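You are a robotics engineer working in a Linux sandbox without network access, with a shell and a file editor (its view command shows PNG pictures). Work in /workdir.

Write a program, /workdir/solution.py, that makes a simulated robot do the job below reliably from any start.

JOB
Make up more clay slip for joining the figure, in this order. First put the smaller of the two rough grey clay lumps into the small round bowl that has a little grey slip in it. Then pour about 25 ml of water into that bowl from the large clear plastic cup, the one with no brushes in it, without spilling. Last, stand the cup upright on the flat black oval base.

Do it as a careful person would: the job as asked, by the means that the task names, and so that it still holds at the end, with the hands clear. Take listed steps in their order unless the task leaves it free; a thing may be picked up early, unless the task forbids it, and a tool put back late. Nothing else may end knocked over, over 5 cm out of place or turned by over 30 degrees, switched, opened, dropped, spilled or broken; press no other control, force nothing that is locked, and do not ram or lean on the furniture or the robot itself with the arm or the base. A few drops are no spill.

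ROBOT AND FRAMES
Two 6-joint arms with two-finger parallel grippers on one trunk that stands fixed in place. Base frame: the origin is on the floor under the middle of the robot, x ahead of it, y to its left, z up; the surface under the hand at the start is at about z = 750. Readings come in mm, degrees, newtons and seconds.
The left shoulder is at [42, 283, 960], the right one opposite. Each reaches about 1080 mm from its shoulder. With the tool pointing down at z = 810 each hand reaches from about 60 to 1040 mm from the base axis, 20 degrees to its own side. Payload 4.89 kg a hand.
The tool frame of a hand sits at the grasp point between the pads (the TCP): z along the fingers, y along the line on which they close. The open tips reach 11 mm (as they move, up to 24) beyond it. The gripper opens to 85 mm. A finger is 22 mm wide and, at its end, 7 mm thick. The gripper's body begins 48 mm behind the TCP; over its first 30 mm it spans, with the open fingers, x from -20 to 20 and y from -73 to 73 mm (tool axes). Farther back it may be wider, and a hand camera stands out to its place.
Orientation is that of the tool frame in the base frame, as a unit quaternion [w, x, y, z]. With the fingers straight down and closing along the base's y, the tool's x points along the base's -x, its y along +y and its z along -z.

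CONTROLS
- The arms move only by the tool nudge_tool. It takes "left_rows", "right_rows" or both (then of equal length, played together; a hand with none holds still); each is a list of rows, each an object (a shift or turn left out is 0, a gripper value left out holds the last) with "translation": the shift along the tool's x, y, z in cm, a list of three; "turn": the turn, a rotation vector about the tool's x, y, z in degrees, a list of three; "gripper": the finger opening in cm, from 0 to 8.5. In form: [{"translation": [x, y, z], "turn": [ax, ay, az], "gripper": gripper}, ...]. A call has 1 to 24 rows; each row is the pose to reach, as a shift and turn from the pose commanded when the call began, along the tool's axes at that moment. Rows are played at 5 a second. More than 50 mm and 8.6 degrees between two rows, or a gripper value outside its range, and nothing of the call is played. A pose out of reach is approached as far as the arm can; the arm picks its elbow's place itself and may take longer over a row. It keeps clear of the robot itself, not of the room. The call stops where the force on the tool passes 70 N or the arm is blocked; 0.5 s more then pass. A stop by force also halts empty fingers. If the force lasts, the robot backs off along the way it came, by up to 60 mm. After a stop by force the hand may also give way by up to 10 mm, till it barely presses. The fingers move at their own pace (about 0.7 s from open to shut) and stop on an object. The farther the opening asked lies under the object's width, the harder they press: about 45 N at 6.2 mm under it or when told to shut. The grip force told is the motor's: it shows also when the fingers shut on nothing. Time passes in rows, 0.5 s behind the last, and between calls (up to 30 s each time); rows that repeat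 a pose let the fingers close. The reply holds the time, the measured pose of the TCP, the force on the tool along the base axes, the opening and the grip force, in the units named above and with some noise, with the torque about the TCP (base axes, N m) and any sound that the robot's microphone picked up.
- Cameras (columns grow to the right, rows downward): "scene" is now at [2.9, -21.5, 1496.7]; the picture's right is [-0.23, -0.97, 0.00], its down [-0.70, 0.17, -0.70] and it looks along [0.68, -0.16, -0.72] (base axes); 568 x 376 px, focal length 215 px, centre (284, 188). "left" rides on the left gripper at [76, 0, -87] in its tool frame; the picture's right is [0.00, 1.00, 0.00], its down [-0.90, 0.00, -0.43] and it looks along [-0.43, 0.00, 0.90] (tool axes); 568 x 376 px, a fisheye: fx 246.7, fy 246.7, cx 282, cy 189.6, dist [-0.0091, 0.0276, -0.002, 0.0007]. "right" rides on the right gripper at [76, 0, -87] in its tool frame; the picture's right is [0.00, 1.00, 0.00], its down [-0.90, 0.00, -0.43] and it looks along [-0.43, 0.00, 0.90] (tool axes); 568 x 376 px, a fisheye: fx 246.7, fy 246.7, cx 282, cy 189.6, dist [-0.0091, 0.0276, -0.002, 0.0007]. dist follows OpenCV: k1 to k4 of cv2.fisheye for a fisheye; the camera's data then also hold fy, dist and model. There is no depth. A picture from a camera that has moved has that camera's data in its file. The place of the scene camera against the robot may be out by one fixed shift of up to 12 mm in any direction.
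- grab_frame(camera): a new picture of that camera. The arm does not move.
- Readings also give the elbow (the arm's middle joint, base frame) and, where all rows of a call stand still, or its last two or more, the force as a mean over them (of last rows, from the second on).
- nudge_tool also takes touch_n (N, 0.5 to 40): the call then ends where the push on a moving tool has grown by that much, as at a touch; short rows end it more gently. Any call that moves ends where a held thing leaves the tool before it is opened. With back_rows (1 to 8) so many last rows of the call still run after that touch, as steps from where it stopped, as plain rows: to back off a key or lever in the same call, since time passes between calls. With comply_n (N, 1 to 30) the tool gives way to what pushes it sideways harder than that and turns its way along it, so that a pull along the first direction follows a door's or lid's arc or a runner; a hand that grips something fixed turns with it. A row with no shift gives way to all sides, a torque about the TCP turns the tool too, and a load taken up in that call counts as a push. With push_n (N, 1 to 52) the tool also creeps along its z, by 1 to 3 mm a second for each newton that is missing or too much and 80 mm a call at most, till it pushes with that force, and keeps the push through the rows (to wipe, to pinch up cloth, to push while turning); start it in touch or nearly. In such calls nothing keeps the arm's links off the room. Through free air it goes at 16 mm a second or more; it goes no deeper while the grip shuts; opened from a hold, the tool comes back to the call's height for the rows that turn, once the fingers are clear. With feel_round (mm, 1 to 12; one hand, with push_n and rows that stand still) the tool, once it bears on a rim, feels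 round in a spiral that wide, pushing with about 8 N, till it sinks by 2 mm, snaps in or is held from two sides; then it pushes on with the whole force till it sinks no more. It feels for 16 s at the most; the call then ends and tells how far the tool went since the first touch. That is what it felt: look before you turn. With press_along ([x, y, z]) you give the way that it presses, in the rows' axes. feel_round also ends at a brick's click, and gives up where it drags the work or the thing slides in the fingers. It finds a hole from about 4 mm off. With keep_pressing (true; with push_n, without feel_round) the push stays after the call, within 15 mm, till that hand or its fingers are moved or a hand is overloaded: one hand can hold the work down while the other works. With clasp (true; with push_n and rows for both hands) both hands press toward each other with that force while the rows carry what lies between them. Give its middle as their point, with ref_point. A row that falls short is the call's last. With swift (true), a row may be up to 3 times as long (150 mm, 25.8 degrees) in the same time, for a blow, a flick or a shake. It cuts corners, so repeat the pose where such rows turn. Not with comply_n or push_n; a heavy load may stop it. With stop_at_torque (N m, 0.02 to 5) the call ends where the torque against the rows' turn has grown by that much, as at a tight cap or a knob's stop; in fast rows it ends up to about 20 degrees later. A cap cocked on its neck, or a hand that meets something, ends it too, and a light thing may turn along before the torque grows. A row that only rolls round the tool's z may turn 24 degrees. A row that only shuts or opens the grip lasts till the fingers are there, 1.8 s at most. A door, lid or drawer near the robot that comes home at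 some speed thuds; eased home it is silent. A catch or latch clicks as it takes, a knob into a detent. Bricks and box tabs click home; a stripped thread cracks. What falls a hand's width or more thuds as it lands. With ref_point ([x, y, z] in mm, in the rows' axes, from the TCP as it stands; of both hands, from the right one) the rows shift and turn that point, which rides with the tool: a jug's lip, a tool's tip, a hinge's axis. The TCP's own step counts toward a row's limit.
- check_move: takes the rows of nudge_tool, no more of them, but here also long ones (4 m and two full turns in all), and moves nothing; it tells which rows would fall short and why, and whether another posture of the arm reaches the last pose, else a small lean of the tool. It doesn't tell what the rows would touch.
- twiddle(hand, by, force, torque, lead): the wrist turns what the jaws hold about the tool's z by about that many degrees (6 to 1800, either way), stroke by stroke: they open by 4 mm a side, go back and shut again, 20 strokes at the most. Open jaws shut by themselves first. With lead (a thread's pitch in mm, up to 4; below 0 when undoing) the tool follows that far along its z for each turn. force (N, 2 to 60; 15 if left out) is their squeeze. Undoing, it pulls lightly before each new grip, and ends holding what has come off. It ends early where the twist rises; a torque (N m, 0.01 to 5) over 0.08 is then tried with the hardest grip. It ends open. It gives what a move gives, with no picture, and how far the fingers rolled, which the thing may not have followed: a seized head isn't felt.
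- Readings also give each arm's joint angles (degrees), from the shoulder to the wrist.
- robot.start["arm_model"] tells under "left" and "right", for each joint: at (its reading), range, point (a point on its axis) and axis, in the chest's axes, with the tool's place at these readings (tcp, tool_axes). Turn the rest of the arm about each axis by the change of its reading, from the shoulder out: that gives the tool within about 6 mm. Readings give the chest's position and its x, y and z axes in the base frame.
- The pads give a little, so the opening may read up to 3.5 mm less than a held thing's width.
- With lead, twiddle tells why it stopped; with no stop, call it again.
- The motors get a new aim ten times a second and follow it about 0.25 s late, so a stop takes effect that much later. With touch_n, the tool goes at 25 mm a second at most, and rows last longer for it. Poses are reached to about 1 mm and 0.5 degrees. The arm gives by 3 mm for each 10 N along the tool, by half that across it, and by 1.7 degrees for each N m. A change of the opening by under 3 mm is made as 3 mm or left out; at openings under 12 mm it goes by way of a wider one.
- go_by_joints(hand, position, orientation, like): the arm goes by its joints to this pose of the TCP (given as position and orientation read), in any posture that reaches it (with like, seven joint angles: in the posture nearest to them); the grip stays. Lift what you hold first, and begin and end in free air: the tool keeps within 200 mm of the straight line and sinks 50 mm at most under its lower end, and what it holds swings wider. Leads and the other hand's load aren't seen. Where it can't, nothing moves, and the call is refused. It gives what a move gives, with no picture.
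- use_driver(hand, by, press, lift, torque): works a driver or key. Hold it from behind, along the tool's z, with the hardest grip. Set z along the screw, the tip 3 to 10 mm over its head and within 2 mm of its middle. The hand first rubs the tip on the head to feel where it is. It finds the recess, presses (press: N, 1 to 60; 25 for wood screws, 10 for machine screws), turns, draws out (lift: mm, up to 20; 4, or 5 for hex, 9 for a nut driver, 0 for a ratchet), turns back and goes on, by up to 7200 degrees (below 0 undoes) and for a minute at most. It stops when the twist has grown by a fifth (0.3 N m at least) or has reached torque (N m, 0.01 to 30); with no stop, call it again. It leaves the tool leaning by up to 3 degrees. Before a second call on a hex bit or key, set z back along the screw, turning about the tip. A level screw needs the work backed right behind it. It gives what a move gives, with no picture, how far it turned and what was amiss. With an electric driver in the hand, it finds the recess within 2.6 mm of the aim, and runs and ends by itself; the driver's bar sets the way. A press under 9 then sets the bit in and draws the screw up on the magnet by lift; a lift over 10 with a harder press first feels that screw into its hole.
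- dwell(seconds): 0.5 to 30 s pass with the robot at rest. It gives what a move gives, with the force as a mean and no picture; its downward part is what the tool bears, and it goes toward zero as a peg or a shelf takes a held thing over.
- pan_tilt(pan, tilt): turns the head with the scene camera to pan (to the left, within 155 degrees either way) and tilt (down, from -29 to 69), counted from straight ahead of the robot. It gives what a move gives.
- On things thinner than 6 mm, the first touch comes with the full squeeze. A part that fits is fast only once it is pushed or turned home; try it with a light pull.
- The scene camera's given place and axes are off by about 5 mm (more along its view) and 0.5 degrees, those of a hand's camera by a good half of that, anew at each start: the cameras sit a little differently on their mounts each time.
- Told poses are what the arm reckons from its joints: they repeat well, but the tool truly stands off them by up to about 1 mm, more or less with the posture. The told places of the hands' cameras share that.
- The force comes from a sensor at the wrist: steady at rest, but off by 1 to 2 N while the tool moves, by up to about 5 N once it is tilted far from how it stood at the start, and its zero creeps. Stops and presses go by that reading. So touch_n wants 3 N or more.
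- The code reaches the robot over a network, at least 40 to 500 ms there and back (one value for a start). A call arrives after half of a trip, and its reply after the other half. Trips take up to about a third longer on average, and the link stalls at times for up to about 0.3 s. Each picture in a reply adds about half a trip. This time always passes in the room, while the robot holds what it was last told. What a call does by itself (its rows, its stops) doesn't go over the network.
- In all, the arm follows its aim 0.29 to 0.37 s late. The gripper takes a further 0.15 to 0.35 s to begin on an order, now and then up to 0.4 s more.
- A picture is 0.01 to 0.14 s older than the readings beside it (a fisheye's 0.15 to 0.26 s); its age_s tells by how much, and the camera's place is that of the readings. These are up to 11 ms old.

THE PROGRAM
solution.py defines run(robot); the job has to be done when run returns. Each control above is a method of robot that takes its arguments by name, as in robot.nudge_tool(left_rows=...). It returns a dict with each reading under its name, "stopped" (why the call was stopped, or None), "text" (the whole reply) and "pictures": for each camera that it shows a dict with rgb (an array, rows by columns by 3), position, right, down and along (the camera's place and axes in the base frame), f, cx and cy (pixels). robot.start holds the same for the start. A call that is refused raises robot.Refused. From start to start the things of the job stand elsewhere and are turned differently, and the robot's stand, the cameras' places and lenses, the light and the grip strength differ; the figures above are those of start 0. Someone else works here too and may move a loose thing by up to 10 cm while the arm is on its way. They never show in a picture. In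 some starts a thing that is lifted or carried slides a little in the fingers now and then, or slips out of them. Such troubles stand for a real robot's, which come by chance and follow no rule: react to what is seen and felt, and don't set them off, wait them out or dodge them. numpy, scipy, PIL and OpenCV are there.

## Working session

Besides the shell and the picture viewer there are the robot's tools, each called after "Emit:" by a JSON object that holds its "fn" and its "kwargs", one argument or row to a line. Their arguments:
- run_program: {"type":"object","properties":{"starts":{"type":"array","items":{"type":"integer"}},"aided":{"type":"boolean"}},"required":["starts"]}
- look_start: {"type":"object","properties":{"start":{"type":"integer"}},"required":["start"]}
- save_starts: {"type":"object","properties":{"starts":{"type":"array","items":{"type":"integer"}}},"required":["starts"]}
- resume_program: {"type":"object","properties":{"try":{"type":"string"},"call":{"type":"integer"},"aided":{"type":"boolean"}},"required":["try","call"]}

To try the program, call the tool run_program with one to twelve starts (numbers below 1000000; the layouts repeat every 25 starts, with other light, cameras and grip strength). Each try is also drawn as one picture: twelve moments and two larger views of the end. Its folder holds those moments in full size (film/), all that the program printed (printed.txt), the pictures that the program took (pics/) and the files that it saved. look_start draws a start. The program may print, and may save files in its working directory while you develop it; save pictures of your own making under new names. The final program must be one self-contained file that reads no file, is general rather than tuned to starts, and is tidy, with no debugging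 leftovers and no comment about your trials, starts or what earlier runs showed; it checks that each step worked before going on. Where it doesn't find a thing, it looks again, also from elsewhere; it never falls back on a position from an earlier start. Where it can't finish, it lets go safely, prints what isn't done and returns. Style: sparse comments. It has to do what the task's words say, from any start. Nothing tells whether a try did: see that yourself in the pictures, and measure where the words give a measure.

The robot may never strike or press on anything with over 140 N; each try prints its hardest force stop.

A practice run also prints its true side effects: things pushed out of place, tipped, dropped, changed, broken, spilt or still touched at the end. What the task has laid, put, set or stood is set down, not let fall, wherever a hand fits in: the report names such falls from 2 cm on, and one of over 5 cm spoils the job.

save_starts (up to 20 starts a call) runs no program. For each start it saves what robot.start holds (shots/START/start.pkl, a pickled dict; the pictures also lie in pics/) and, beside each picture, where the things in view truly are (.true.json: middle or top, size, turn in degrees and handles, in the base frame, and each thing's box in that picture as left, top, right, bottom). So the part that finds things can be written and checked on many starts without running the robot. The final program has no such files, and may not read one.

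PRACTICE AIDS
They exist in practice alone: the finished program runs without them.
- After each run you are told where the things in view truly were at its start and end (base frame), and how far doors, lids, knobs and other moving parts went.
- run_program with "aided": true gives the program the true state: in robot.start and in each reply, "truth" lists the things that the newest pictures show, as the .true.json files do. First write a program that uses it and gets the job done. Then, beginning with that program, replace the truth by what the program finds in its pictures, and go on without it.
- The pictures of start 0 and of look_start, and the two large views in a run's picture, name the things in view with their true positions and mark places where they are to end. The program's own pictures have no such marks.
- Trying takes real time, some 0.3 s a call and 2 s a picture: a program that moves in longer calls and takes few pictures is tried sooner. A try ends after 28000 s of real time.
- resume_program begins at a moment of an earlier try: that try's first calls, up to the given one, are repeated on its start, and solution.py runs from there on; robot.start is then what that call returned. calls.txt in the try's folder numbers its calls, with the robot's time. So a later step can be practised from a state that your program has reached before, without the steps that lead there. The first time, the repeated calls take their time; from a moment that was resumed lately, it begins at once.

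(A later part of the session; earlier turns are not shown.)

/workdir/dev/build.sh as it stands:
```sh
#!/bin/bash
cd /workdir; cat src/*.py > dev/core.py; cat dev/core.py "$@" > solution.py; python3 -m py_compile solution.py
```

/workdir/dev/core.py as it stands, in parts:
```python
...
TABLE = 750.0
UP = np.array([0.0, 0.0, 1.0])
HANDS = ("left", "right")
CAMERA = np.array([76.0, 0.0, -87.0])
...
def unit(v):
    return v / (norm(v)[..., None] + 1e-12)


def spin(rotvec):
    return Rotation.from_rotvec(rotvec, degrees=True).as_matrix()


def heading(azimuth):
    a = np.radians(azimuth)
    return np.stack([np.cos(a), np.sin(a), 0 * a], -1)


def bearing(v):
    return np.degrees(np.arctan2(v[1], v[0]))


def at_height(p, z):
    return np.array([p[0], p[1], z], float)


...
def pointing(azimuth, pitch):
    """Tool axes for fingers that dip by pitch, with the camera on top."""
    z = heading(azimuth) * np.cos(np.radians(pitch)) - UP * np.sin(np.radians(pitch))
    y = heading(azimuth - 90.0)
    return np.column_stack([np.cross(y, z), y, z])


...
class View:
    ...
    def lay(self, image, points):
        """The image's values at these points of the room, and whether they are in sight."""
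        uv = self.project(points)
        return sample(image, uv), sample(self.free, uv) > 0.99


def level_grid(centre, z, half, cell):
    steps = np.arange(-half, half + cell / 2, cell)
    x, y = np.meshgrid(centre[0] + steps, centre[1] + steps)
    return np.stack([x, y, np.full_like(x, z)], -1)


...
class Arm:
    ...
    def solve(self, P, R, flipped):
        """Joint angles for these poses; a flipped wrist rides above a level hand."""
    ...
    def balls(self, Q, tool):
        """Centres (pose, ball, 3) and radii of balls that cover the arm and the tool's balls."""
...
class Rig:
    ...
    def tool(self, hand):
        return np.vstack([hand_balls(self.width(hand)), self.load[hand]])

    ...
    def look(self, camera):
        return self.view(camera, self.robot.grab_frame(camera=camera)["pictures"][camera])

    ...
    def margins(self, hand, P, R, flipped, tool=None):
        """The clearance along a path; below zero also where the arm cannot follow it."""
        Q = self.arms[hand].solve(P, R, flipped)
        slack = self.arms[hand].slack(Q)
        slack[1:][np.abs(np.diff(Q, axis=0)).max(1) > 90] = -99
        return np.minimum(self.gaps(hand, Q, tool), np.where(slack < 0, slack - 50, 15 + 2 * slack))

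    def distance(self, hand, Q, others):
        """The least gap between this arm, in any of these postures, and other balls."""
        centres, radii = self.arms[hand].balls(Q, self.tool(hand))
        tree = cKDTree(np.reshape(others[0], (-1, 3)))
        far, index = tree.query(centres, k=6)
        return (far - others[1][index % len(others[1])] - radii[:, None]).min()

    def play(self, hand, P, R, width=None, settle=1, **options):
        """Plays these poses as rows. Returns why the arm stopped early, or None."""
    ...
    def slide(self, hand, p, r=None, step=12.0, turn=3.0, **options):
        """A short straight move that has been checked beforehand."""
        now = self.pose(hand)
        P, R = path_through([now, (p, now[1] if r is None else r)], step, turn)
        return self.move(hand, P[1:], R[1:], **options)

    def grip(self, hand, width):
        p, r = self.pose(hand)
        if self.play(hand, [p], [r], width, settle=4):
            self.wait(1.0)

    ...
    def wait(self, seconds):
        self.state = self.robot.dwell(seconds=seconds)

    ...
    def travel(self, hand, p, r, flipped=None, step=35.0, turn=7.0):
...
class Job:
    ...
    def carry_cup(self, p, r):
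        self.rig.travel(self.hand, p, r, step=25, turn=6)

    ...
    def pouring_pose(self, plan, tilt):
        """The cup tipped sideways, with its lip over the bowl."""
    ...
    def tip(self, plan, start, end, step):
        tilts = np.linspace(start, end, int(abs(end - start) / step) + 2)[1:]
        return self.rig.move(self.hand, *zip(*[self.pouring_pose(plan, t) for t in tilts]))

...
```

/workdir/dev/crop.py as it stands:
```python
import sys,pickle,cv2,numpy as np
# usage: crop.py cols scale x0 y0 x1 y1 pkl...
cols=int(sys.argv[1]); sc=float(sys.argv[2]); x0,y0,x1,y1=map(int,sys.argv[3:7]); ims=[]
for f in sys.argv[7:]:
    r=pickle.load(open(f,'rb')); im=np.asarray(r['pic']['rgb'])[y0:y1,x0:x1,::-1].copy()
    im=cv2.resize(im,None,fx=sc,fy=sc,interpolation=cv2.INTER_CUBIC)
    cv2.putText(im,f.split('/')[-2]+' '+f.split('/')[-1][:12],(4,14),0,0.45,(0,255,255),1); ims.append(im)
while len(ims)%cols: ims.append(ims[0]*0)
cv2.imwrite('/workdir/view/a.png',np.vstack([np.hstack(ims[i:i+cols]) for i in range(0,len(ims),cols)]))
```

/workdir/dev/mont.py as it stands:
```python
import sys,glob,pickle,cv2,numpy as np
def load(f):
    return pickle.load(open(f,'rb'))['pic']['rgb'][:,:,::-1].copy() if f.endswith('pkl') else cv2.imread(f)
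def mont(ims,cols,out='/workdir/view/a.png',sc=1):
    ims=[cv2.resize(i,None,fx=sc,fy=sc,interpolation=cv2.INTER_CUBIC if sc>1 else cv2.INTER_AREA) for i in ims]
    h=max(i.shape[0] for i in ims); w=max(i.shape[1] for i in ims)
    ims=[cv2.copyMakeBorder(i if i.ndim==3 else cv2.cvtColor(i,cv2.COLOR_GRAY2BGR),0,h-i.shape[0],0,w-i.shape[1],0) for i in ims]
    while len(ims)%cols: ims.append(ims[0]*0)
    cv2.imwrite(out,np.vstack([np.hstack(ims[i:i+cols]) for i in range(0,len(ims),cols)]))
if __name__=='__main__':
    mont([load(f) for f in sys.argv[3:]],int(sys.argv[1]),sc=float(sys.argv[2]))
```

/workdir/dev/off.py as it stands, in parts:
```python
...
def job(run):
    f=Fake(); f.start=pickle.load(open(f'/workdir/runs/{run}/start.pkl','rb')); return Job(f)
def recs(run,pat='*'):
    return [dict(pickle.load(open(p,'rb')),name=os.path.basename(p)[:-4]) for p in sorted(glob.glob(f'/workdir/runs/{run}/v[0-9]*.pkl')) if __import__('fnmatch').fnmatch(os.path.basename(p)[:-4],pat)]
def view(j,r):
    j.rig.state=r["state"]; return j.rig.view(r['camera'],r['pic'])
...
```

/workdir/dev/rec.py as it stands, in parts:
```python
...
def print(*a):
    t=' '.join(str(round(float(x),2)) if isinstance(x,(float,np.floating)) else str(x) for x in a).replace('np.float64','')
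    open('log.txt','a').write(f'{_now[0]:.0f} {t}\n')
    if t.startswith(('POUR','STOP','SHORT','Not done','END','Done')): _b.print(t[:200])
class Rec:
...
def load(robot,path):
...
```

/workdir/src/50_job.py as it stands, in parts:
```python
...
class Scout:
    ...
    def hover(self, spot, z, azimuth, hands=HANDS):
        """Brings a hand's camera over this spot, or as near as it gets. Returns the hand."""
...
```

View /workdir/view/a.png

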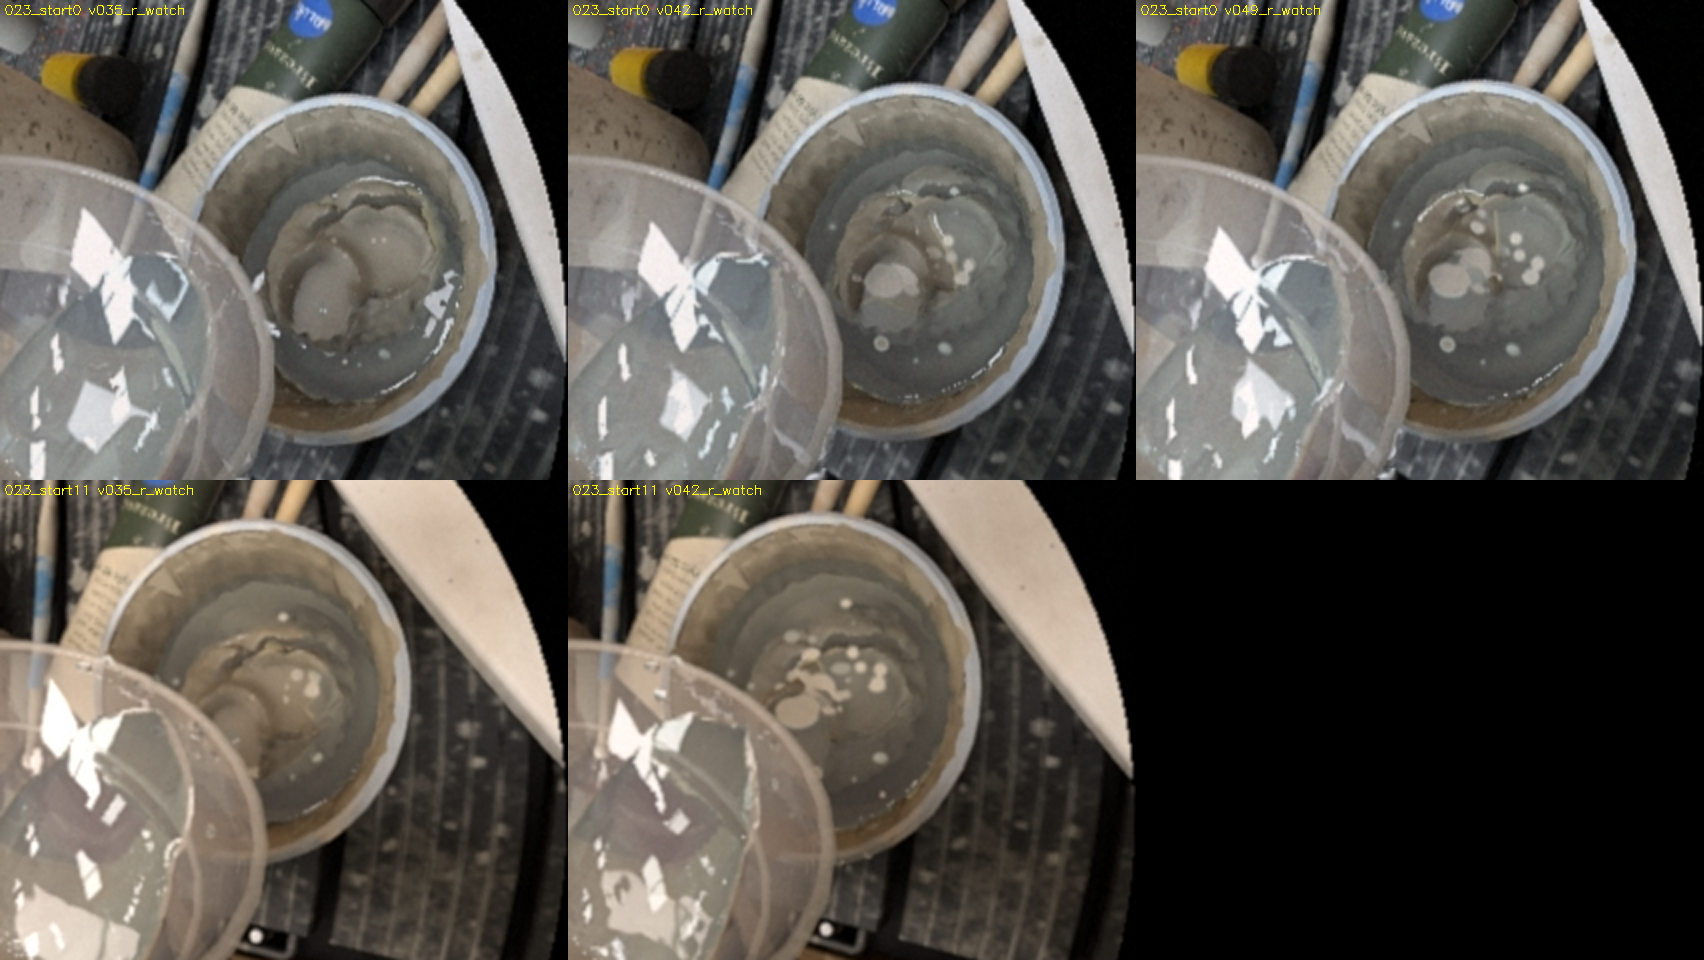

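```bash
cd /workdir; cat > dev/t22.py <<'E'
from off import *
import sys
run=sys.argv[1]; j=job(run); ck=pickle.load(open(f'/workdir/runs/{run}/ck_c.pkl','rb')); b=ck['job']['bowl']
for h in HANDS: j.rig.mounts[h][:]=ck['mounts'][h]
ims=[]
for r in recs(run):
    if int(r['name'][1:4]) in map(int,sys.argv[2:]):
        v=view(j,r); g=level_grid(b,TABLE,130,0.5).transpose(1,0,2)[::-1,::-1]
        im=v.lay(v.rgb,g)[0]; im=(255*(im/255)**0.7).astype(np.uint8)[...,::-1].copy(); cv2.putText(im,r['name'][:16],(5,15),0,0.5,(0,255,255)); ims.append(im)
while len(ims)%3: ims.append(ims[0]*0)
cv2.imwrite('/workdir/view/a.png',np.vstack([np.hstack(ims[i:i+3]) for i in range(0,len(ims),3)]))
E
ls runs/023_start0 | grep v0 | tail -42 | tr '\n' ' '; cd dev; python3 t22.py 023_start0 31 38 45 33 40 47
```

```text
v018_l_carry_lump-put_lump_in_bowl.pkl v019_l_lump_in_bowl-put_lump_in_bowl.pkl v020_r_snap-look_round.pkl v021_r_snap-look_round.pkl v022_r_snap-look_round.pkl v023_r_snap-look_round.pkl v024_r_reach_cup-take_cup.pkl v025_r_reach_cup-take_cup.pkl v026_r_reach_cup-take_cup.pkl v027_r_reach_cup-take_cup.pkl v028_r_watch_cup-lift_cup.pkl v029_r_watch_cup-measure_water.pkl v030_r_watch_cup-measure_water.pkl v031_r_watch_cup-pour_to.pkl v032_r_pour_to-pour_water.pkl v033_r_watch_cup-pour_to.pkl v034_r_pour_to-pour_water.pkl v035_r_watch_cup-pour_to.pkl v036_r_watch_cup-measure_water.pkl v037_r_watch_cup-measure_water.pkl v038_r_watch_cup-pour_to.pkl v039_r_pour_to-pour_water.pkl v040_r_watch_cup-pour_to.pkl v041_r_pour_to-pour_water.pkl v042_r_watch_cup-pour_to.pkl v043_r_watch_cup-measure_water.pkl v044_r_watch_cup-measure_water.pkl v045_r_watch_cup-pour_to.pkl v046_r_pour_to-pour_water.pkl v047_r_watch_cup-pour_to.pkl v048_r_pour_to-pour_water.pkl v049_r_watch_cup-pour_to.pkl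 v050_r_watch_cup-measure_water.pkl v051_r_watch_cup-measure_water.pkl v052_r_watch_cup-look_past_cup.pkl v053_r_look_past_cup-stand_cup.pkl v054_r_watch_cup-set_cup_down.pkl v055_r_watch_cup-set_cup_down.pkl v056_r_snap-look_round.pkl v057_r_snap-look_round.pkl v058_r_snap-look_round.pkl v059_r_snap-look_round.pkl 
```

View /workdir/view/a.png

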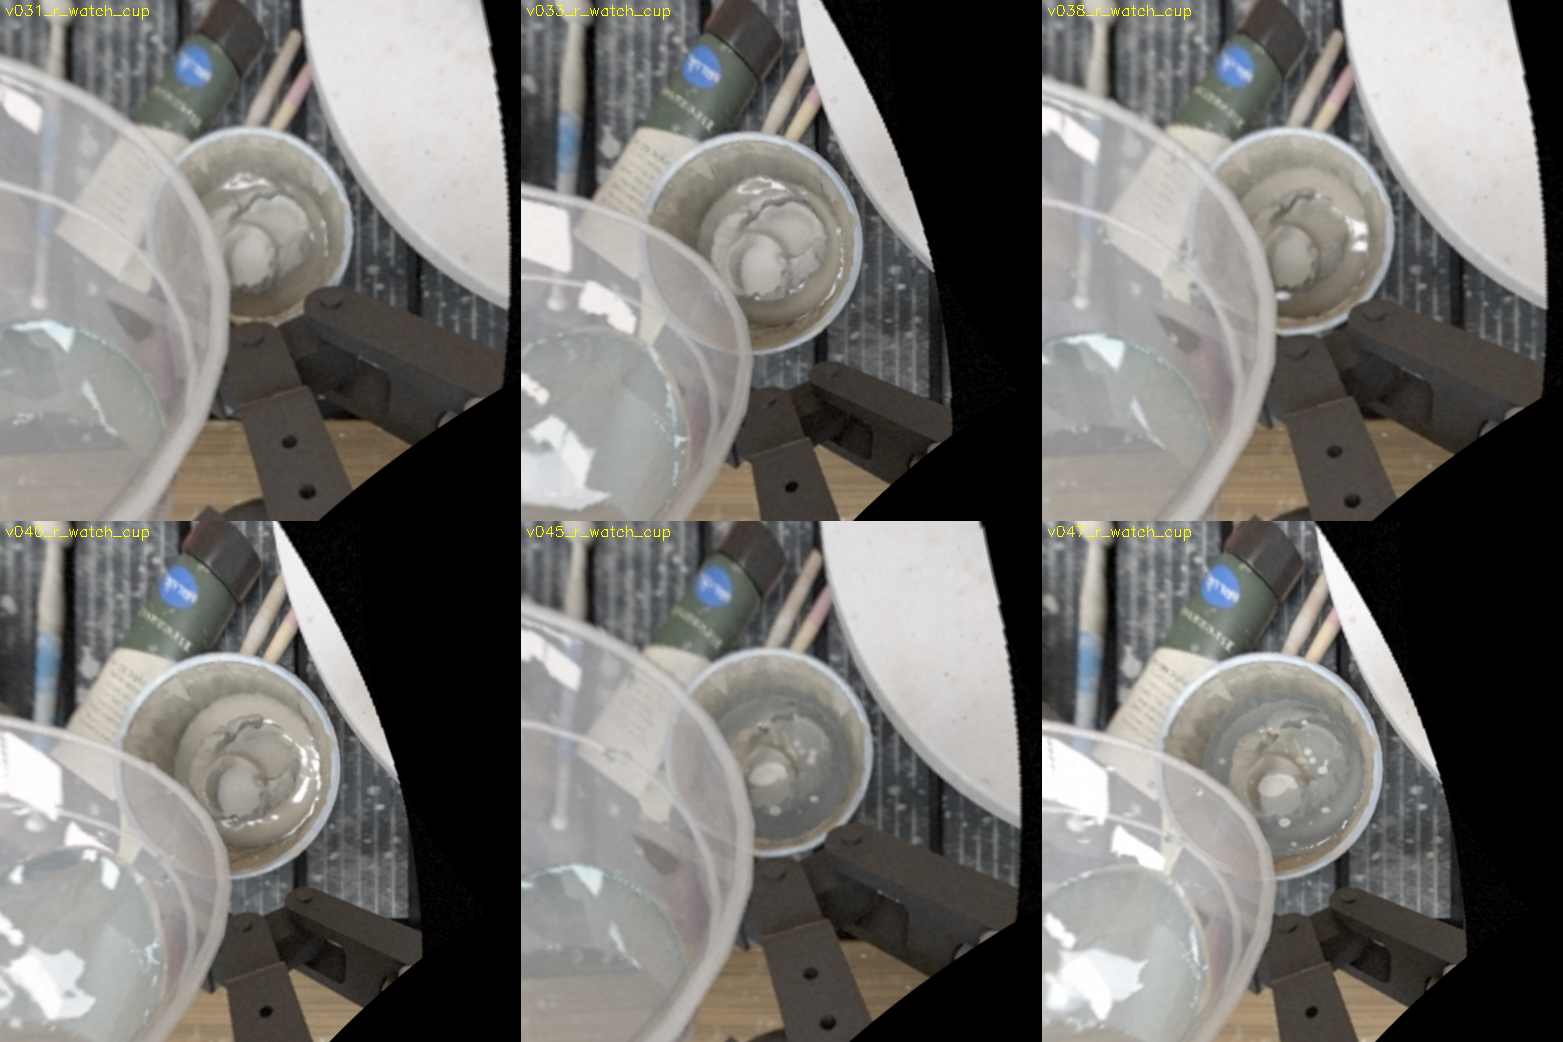

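```bash
cd /workdir; cat > dev/e8.py <<'E'
def run(robot):
    j=load(Rec(robot),'/workdir/runs/023_start0/ck_d.pkl')
    j.rig.load['right']=np.zeros((0,4))
    for d in ([0,0,0],[-50,50,0]):
        j.scout.hover(j.bowl - 20 * j.scout.outward+d, TABLE + 260, bearing(j.scout.outward), ['left']); j.rig.look('left')
E
bash dev/build.sh dev/rec.py dev/e8.py
```

```text
(no output)
```

Emit:
{"fn": "resume_program", "kwargs": {
  "try": "023_start0",
  "call": 156
}}

```text
start 0: the program ran to its end; ended at 333 s after 5 calls; force stops 0; side effects: spilled 4 ml or g; something was spilt; picture: runs/024_start0/film.png
truly, at the start (base frame, mm): small clay lump middle [732.0, 72.0, 820.0]; slip bowl middle [693.0, 276.0, 770.0], turned -90.0 degrees; clear water cup middle [880.0, -148.0, 804.0], turned -142.0 degrees; black oval base middle [499.0, -181.0, 754.0], turned -27.0 degrees; spray button middle [735.0, -141.0, 876.0], slid to -0.0 (shut 0.0, open 6.0); cream plastic smoother middle [672.0, 340.0, 751.0], turned -6.0 degrees; clay-crusted tub middle [700.0, 426.0, 812.0], turned -50.0 degrees; small spray bottle middle [735.0, -141.0, 807.0], turned -90.0 degrees; small split ring middle [713.0, -358.0, 799.0], turned -90.0 degrees; big clay lump middle [802.0, 157.0, 821.0]; clay rabbit charm middle [749.0, -328.0, 809.0], turned -118.0 degrees; turntable plate middle [786.0, 115.0, 804.0], turned to -0.0 degrees (shut 0.0, open 360.0); blue paint tube middle [748.0, 322.0, 761.0], turned -36.0 degrees; grey wooden stick middle [775.0, 272.0, 754.0], turned -26.0 degrees; paint-stained tissue middle [738.0, -228.0, 751.0], its own corners [[638.0, -237.0, 750.0], [673.0, -305.0, 751.0], [838.0, -220.0, 751.0], [804.0, -152.0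, 751.0]], 100% lying open; grey tissue middle [752.0, -243.0, 750.0], its own corners [[643.0, -273.0, 750.0], [697.0, -342.0, 750.0], [861.0, -213.0, 750.0], [806.0, -144.0, 750.0]], 100% lying open
truly, at the end (base frame, mm): small clay lump middle [697.0, 276.0, 764.0]; slip bowl middle [694.0, 277.0, 770.0], turned -90.0 degrees; clear water cup middle [495.0, -179.0, 813.0], turned -154.0 degrees; black oval base middle [499.0, -181.0, 754.0], turned -27.0 degrees; clay-crusted tub middle [700.0, 426.0, 812.0], turned -50.0 degrees; blue paint tube middle [748.0, 322.0, 761.0], turned -36.0 degrees; cream plastic smoother middle [672.0, 340.0, 751.0], turned -6.0 degrees; toothpick middle [672.0, 319.0, 751.0], turned -29.0 degrees; blue ball tool middle [746.0, 379.0, 756.0], turned 176.0 degrees; lid middle [758.0, 414.0, 764.0], turned -16.0 degrees; grey wooden stick middle [775.0, 272.0, 754.0], turned -26.0 degrees; pink-tipped stick middle [766.0, 263.0, 754.0], turned -31.0 degrees; lid middle [845.0, 354.0, 764.0], turned -150.0 degrees; spray button middle [735.0, -141.0, 876.0], slid to -0.0 (shut 0.0, open 6.0); pink paint pot middle [855.0, 337.0, 764.0], turned -150.0 degrees; big clay lump middle [803.0, 157.0, 821.0]
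truly, parts that move: spray button slides from 0 (shut) to 6 (open) mm: -0 at the start, -0 to -0 on the way, -0 at the end; turntable plate turns from 0 (shut) to 360 (open) degrees: -0 at the start, -0.4 to 0.6 on the way, -0.4 at the end
```

```bash
cd /workdir; ls runs/024_start0/*.pkl; python3 dev/crop.py 2 2 100 20 470 320 runs/023_start0/v019*.pkl runs/024_start0/v001*.pkl
```

```text
runs/024_start0/start.pkl
runs/024_start0/v001_l_run-module.pkl
runs/024_start0/v002_l_run-module.pkl
```

View /workdir/view/a.png

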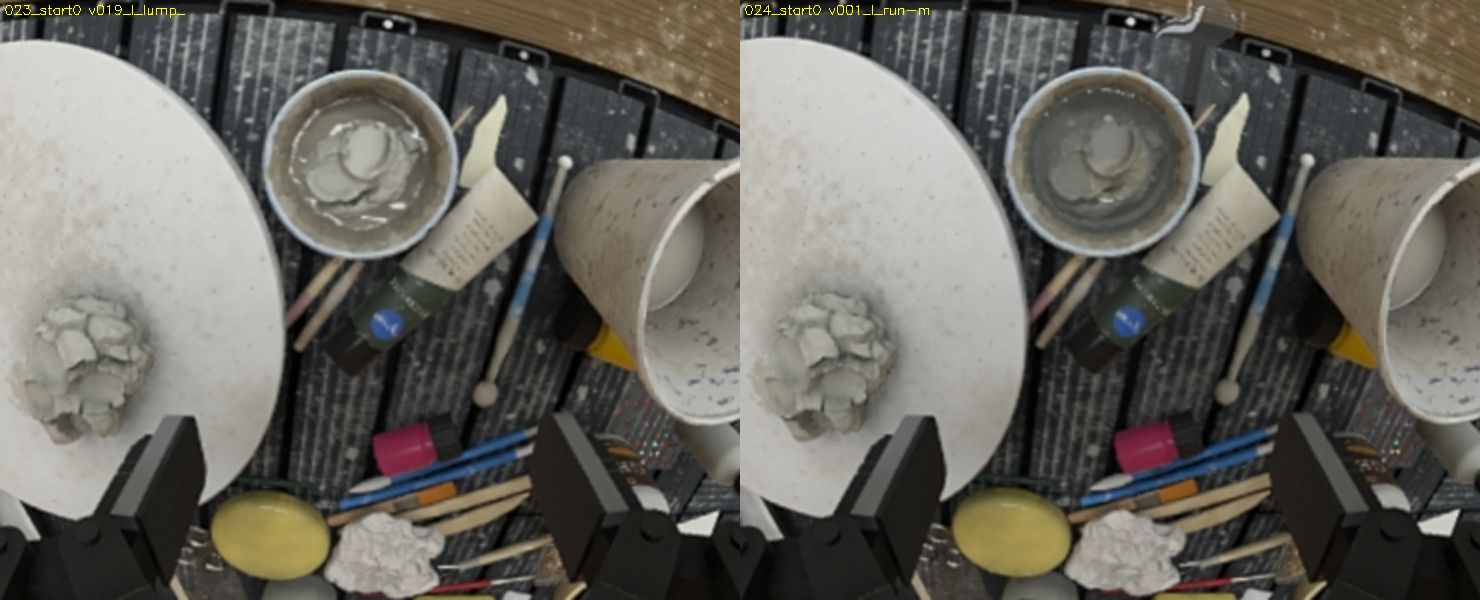

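```bash
cd /workdir; cat > dev/t22.py <<'E'
from off import *
import sys
ck=pickle.load(open(f'/workdir/runs/{sys.argv[1]}/ck_c.pkl','rb')); b=ck['job']['bowl']; j=job(sys.argv[1])
for h in HANDS: j.rig.mounts[h][:]=ck['mounts'][h]
ims=[]
for p in sys.argv[2:]:
    r=pickle.load(open(p,'rb'))
    v=view(j,r); g=level_grid(b-[30,-10,0],TABLE,130,0.5).transpose(1,0,2)[::-1,::-1]
    im=v.lay(v.rgb,g)[0]; im=(255*(im/255)**0.7).astype(np.uint8)[...,::-1].copy(); cv2.putText(im,p.split('runs/')[1][:22],(5,15),0,0.5,(0,255,255)); ims.append(im)
while len(ims)%3: ims.append(ims[0]*0)
cv2.imwrite('/workdir/view/a.png',np.vstack([np.hstack(ims[i:i+3]) for i in range(0,len(ims),3)]))
E
python3 dev/t22.py 023_start0 runs/023_start0/v019*.pkl runs/024_start0/v00*.pkl
```

```text
(no output)
```

View /workdir/view/a.png

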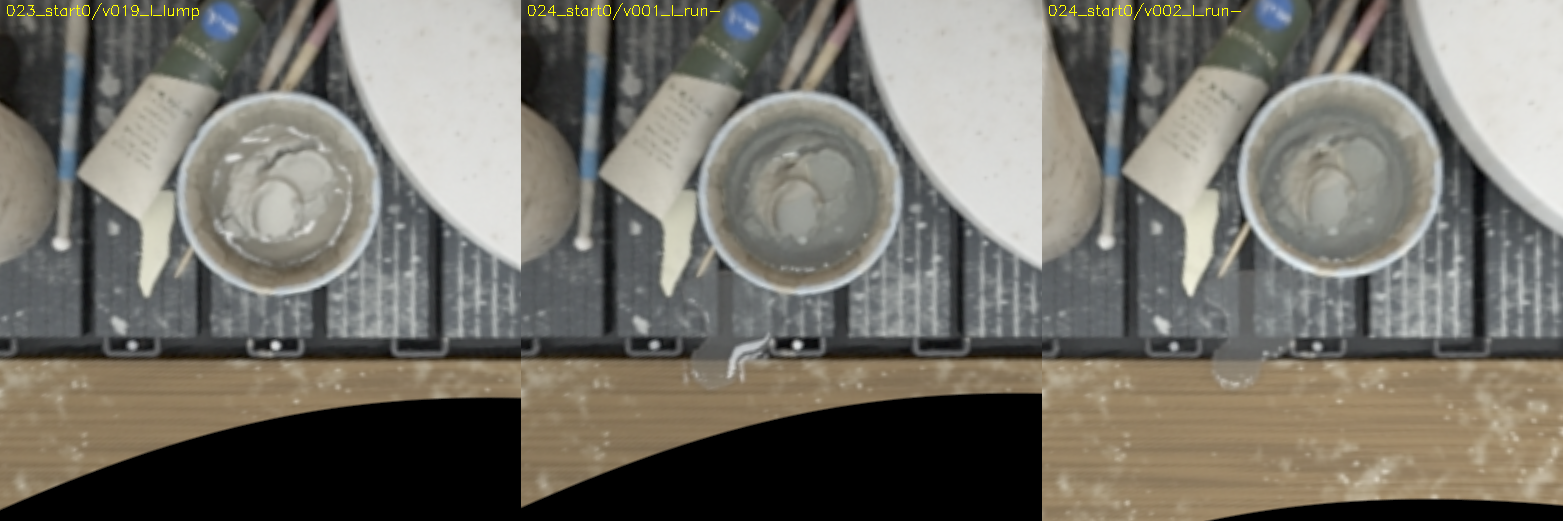

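```bash
cd /workdir
cat > dev/e8.py <<'E'
def run(robot):
    j=load(Rec(robot),'/workdir/runs/023_start0/ck_c.pkl'); rig=j.rig
    plan=(47.7,-75,14)
    j.carry_cup(*j.pouring_pose(plan,0))
    rig.make_way=lambda *a:None
    rig.grip('left',10)
    r=pointing(-68,3); p=at_height(j.bowl+[-40,10,0]+heading(118)*175,812)
    print('gap',rig.margins('left',p[None],r[None],True))
    rig.travel('left',p+UP*100,r,True); rig.slide('left',p,r)
    j.tip(plan,0,56,3); rig.look('left')
    j.tip(plan,56,63,1)
    for t in (64,65,66,67,68,69):
        rig.play('right',*zip(*[j.pouring_pose(plan,t-d) for d in (0.75,0.5,0.25,0)]),settle=0); rig.look('left')
    for k in range(3): rig.wait(1); rig.look('left')
    j.tip(plan,69,55,3); rig.look('left')
    j.tip(plan,55,0,3); rig.look('left')
E
bash dev/build.sh dev/rec.py dev/e8.py
```

```text
(no output)
```

Emit:
{"fn": "resume_program", "kwargs": {
  "try": "023_start0",
  "call": 76
}}

```text
start 0: the program crashed; ended at 173 s after 5 calls; force stops 0; side effects: water cup is still touched; picture: runs/025_start0/film.png
truly, at the start (base frame, mm): small clay lump middle [732.0, 72.0, 820.0]; slip bowl middle [693.0, 276.0, 770.0], turned -90.0 degrees; clear water cup middle [880.0, -148.0, 804.0], turned -142.0 degrees; black oval base middle [499.0, -181.0, 754.0], turned -27.0 degrees; spray button middle [735.0, -141.0, 876.0], slid to -0.0 (shut 0.0, open 6.0); cream plastic smoother middle [672.0, 340.0, 751.0], turned -6.0 degrees; clay-crusted tub middle [700.0, 426.0, 812.0], turned -50.0 degrees; small spray bottle middle [735.0, -141.0, 807.0], turned -90.0 degrees; small split ring middle [713.0, -358.0, 799.0], turned -90.0 degrees; big clay lump middle [802.0, 157.0, 821.0]; clay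 rabbit charm middle [749.0, -328.0, 809.0], turned -118.0 degrees; turntable plate middle [786.0, 115.0, 804.0], turned to -0.0 degrees (shut 0.0, open 360.0); blue paint tube middle [748.0, 322.0, 761.0], turned -36.0 degrees; grey wooden stick middle [775.0, 272.0, 754.0], turned -26.0 degrees; paint-stained tissue middle [738.0, -228.0, 751.0], its own corners [[638.0, -237.0, 750.0], [673.0, -305.0, 751.0], [838.0, -220.0, 751.0], [804.0, -152.0, 751.0]], 100% lying open; grey tissue middle [752.0, -243.0, 750.0], its own corners [[643.0, -273.0, 750.0], [697.0, -342.0, 750.0], [861.0, -213.0, 750.0], [806.0, -144.0, 750.0]], 100% lying open
truly, at the end (base frame, mm): small clay lump middle [697.0, 276.0, 764.0]; slip bowl middle [694.0, 277.0, 770.0], turned -90.0 degrees; clear water cup middle [610.0, 318.0, 895.0], turned -136.0 degrees; black oval base middle [499.0, -181.0, 754.0], turned -27.0 degrees; cream plastic smoother middle [672.0, 340.0, 751.0], turned -6.0 degrees; clay-crusted tub middle [700.0, 426.0, 812.0], turned -50.0 degrees; blue paint tube middle [748.0, 322.0, 761.0], turned -36.0 degrees; blue ball tool middle [746.0, 379.0, 756.0], turned 176.0 degrees; pink-tipped stick middle [766.0, 263.0, 754.0], turned -31.0 degrees; lid middle [758.0, 414.0, 764.0], turned -16.0 degrees; grey wooden stick middle [775.0, 272.0, 754.0], turned -26.0 degrees; big clay lump middle [803.0, 157.0, 821.0]; lid middle [845.0, 354.0, 764.0], turned -150.0 degrees; turntable plate middle [786.0, 115.0, 804.0], turned to -0.4 degrees (shut 0.0, open 360.0); pink paint pot middle [855.0, 337.0, 764.0], turned -150.0 degrees; blue cone tool middle [869.0, 369.0, 754.0], turned -60.0 degrees
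truly, parts that move: spray button slides from 0 (shut) to 6 (open) mm: -0 at the start, -0 to -0 on the way, -0 at the end; turntable plate turns from 0 (shut) to 360 (open) degrees: -0 at the start, -0.4 to 0.6 on the way, -0.4 at the end
Traceback (most recent call last):
  File "solution.py", line 1568, in run
    rig.travel('left',p+UP*100,r,True); rig.slide('left',p,r)
    ~~~~~~~~~~^^^^^^^^^^^^^^^^^^^^^^^^
  File "solution.py", line 613, in travel
    self.turn_wrist(hand, p, r, flipped)
    ~~~~~~~~~~~~~~~^^^^^^^^^^^^^^^^^^^^^
  File "solution.py", line 609, in turn_wrist
    raise Halt(f"the {hand} wrist could not be turned over")
<run_path>.Halt: the left wrist could not be turned over
```

```bash
cd /workdir; cat >> dev/off.py <<'E'
def ck(path):
    g={}; exec(open('/workdir/dev/core.py').read()+open('/workdir/dev/rec.py').read(),g); g['print']=print
    return g['load'](None,'/workdir/runs/'+path+'.pkl')
E
cat > dev/t23.py <<'E'
from off import *
j=ck('023_start0/ck_c'); rig=j.rig
plan=(47.7,-75,14); P,R=map(np.array,zip(*[j.pouring_pose(plan,t) for t in (0,20,40,60,70)]))
swept=rig.arms['right'].balls(rig.arms['right'].solve(P,R,True),rig.tool('right'))
tgt=j.bowl+[-30,15,20]; out=[]
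rig.state['left_gripper_width']=10
for b in range(90,200,8):
  for d in (190,220,260):
    for z in (40,70,100):
      for pitch in (0,10,20):
        for da in (-30,0,30):
          for roll in (0,90,-90):
            cam=tgt+heading(b)*d+UP*z; r=pointing(b+180+da,pitch)@spin([0,0,roll]); p=cam-r@CAMERA
            ax=r@[-0.43,0,0.9]
            if ax@unit(tgt-cam)<np.cos(np.radians(33)): continue
            for fl in (True,False):
              m=rig.margins('left',p[None],r[None],fl)[0]
              if m>12:
                g=rig.distance('left',rig.arms['left'].solve(p[None],r[None],fl),swept)
                if g>15: out.append((abs(b-115)+z/3+d/10,b,d,z,pitch,da,roll,fl,round(m),round(g)))
for o in sorted(out)[:8]: print(o)
E
python3 dev/t23.py
```

```text
(36.333333333333336, 114, 220, 40, 0, 0, -90, False, 19, 17)
(36.333333333333336, 114, 220, 40, 10, 0, -90, False, 23, 18)
(36.333333333333336, 114, 220, 40, 20, 0, -90, False, 34, 27)
(36.333333333333336, 114, 220, 40, 20, 0, -90, True, 17, 27)
(40.333333333333336, 114, 260, 40, 0, 0, -90, False, 30, 54)
(40.333333333333336, 114, 260, 40, 10, 0, -90, False, 33, 55)
(40.333333333333336, 114, 260, 40, 20, 0, -90, False, 34, 61)
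(40.333333333333336, 114, 260, 40, 20, 30, -90, False, 24, 35)
```

```bash
cd /workdir; cat > dev/e8.py <<'E'
def side_cam(j):
    rig=j.rig; rig.grip('left',10)
    cam=j.bowl+[-30,15,20]+heading(114)*220+UP*40; r=pointing(294,20)@spin([0,0,-90]); p=cam-r@CAMERA
    rig.travel('left',p+UP*150,r,False); rig.slide('left',p,r)
    rig.make_way=lambda *a:None
def run(robot):
    j=load(Rec(robot),'/workdir/runs/023_start0/ck_c.pkl'); rig=j.rig
    plan=(47.7,-75,14)
    side_cam(j)
    j.carry_cup(*j.pouring_pose(plan,0))
    j.tip(plan,0,56,3); rig.look('left')
    j.tip(plan,56,63,1)
    for t in (64,65,66,67,68,69):
        rig.play('right',*zip(*[j.pouring_pose(plan,t-d) for d in (0.75,0.5,0.25,0)]),settle=0); rig.look('left')
    for k in range(3): rig.wait(1); rig.look('left')
    j.tip(plan,69,55,3); rig.look('left')
    j.tip(plan,55,0,3); rig.look('left')
E
bash dev/build.sh dev/rec.py dev/e8.py
```

```text
(no output)
```

Emit:
{"fn": "resume_program", "kwargs": {
  "try": "023_start0",
  "call": 76
}}

```text
start 0: the program ran to its end; ended at 215 s after 32 calls; force stops 0; side effects: spilled 8 ml or g; water cup is still touched; something was spilt; picture: runs/026_start0/film.png
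truly, at the start (base frame, mm): small clay lump middle [732.0, 72.0, 820.0]; slip bowl middle [693.0, 276.0, 770.0], turned -90.0 degrees; clear water cup middle [880.0, -148.0, 804.0], turned -142.0 degrees; black oval base middle [499.0, -181.0, 754.0], turned -27.0 degrees; spray button middle [735.0, -141.0, 876.0], slid to -0.0 (shut 0.0, open 6.0); cream plastic smoother middle [672.0, 340.0, 751.0], turned -6.0 degrees; clay-crusted tub middle [700.0, 426.0, 812.0], turned -50.0 degrees; small spray bottle middle [735.0, -141.0, 807.0], turned -90.0 degrees; small split ring middle [713.0, -358.0, 799.0], turned -90.0 degrees; big clay lump middle [802.0, 157.0, 821.0]; clay rabbit charm middle [749.0, -328.0, 809.0], turned -118.0 degrees; turntable plate middle [786.0, 115.0, 804.0], turned to -0.0 degrees (shut 0.0, open 360.0); blue paint tube middle [748.0, 322.0, 761.0], turned -36.0 degrees; grey wooden stick middle [775.0, 272.0, 754.0], turned -26.0 degrees; paint-stained tissue middle [738.0, -228.0, 751.0], its own corners [[638.0, -237.0, 750.0], [673.0, -305.0, 751.0], [838.0, -220.0, 751.0], [804.0, -152.0, 751.0]], 100% lying open; grey tissue middle [752.0, -243.0, 750.0], its own corners [[643.0, -273.0, 750.0], [697.0, -342.0, 750.0], [861.0, -213.0, 750.0], [806.0, -144.0, 750.0]], 100% lying open
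truly, at the end (base frame, mm): slip bowl middle [694.0, 277.0, 770.0], turned -90.0 degrees; clear water cup middle [610.0, 319.0, 896.0], turned -136.0 degrees; black oval base middle [499.0, -181.0, 754.0], turned -27.0 degrees; cream plastic smoother middle [672.0, 340.0, 751.0], turned -6.0 degrees; toothpick middle [672.0, 319.0, 751.0], turned -29.0 degrees; clay-crusted tub middle [700.0, 426.0, 812.0], turned -50.0 degrees; blue paint tube middle [748.0, 322.0, 761.0], turned -36.0 degrees; blue ball tool middle [746.0, 379.0, 756.0], turned 176.0 degrees; pink-tipped stick middle [766.0, 263.0, 754.0], turned -31.0 degrees; grey wooden stick middle [775.0, 272.0, 754.0], turned -26.0 degrees; big clay lump middle [803.0, 157.0, 821.0]; pink paint pot middle [855.0, 337.0, 764.0], turned -150.0 degrees; turntable plate middle [786.0, 115.0, 804.0], turned to -0.4 degrees (shut 0.0, open 360.0); white turntable middle [786.0, 115.0, 772.0], turned -90.0 degrees; blue cone tool middle [869.0, 369.0, 754.0], turned -60.0 degrees; blue paddle tool middle [883.0, 369.0, 754.0], turned -61.0 degrees
truly, parts that move: spray button slides from 0 (shut) to 6 (open) mm: -0 at the start, -0 to -0 on the way, -0 at the end; turntable plate turns from 0 (shut) to 360 (open) degrees: -0 at the start, -0.4 to -0 on the way, -0.4 at the end
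```

```bash
cd /workdir; cat > dev/t24.py <<'E'
from off import *
import sys
ims=[]
j=job('023_start0'); b=np.array([693,277,790.])
for r in recs(sys.argv[1],'*_l_*'):
    v=view(j,r); c=b+[-35,18,0]; ez=unit(c-v.place); ex=unit(np.cross(ez,UP)); ey=np.cross(ez,ex)
    u,w=np.meshgrid(np.arange(-85,85,0.42),np.arange(-65,55,0.42))
    im=v.lay(v.rgb,c+u[...,None]*ex+w[...,None]*ey)[0]; im=(255*(im/255)**0.8).astype(np.uint8)[...,::-1].copy(); cv2.putText(im,r['name'][:4],(5,15),0,0.5,(0,255,255)); ims.append(im)
if len(sys.argv)>2: ims=[ims[int(a)-1] for a in sys.argv[2:]]
while len(ims)%4: ims.append(ims[0]*0)
cv2.imwrite('/workdir/view/a.png',np.vstack([np.hstack(ims[i:i+4]) for i in range(0,len(ims),4)]))
E
python3 dev/t24.py 026_start0
```

```text
(no output)
```

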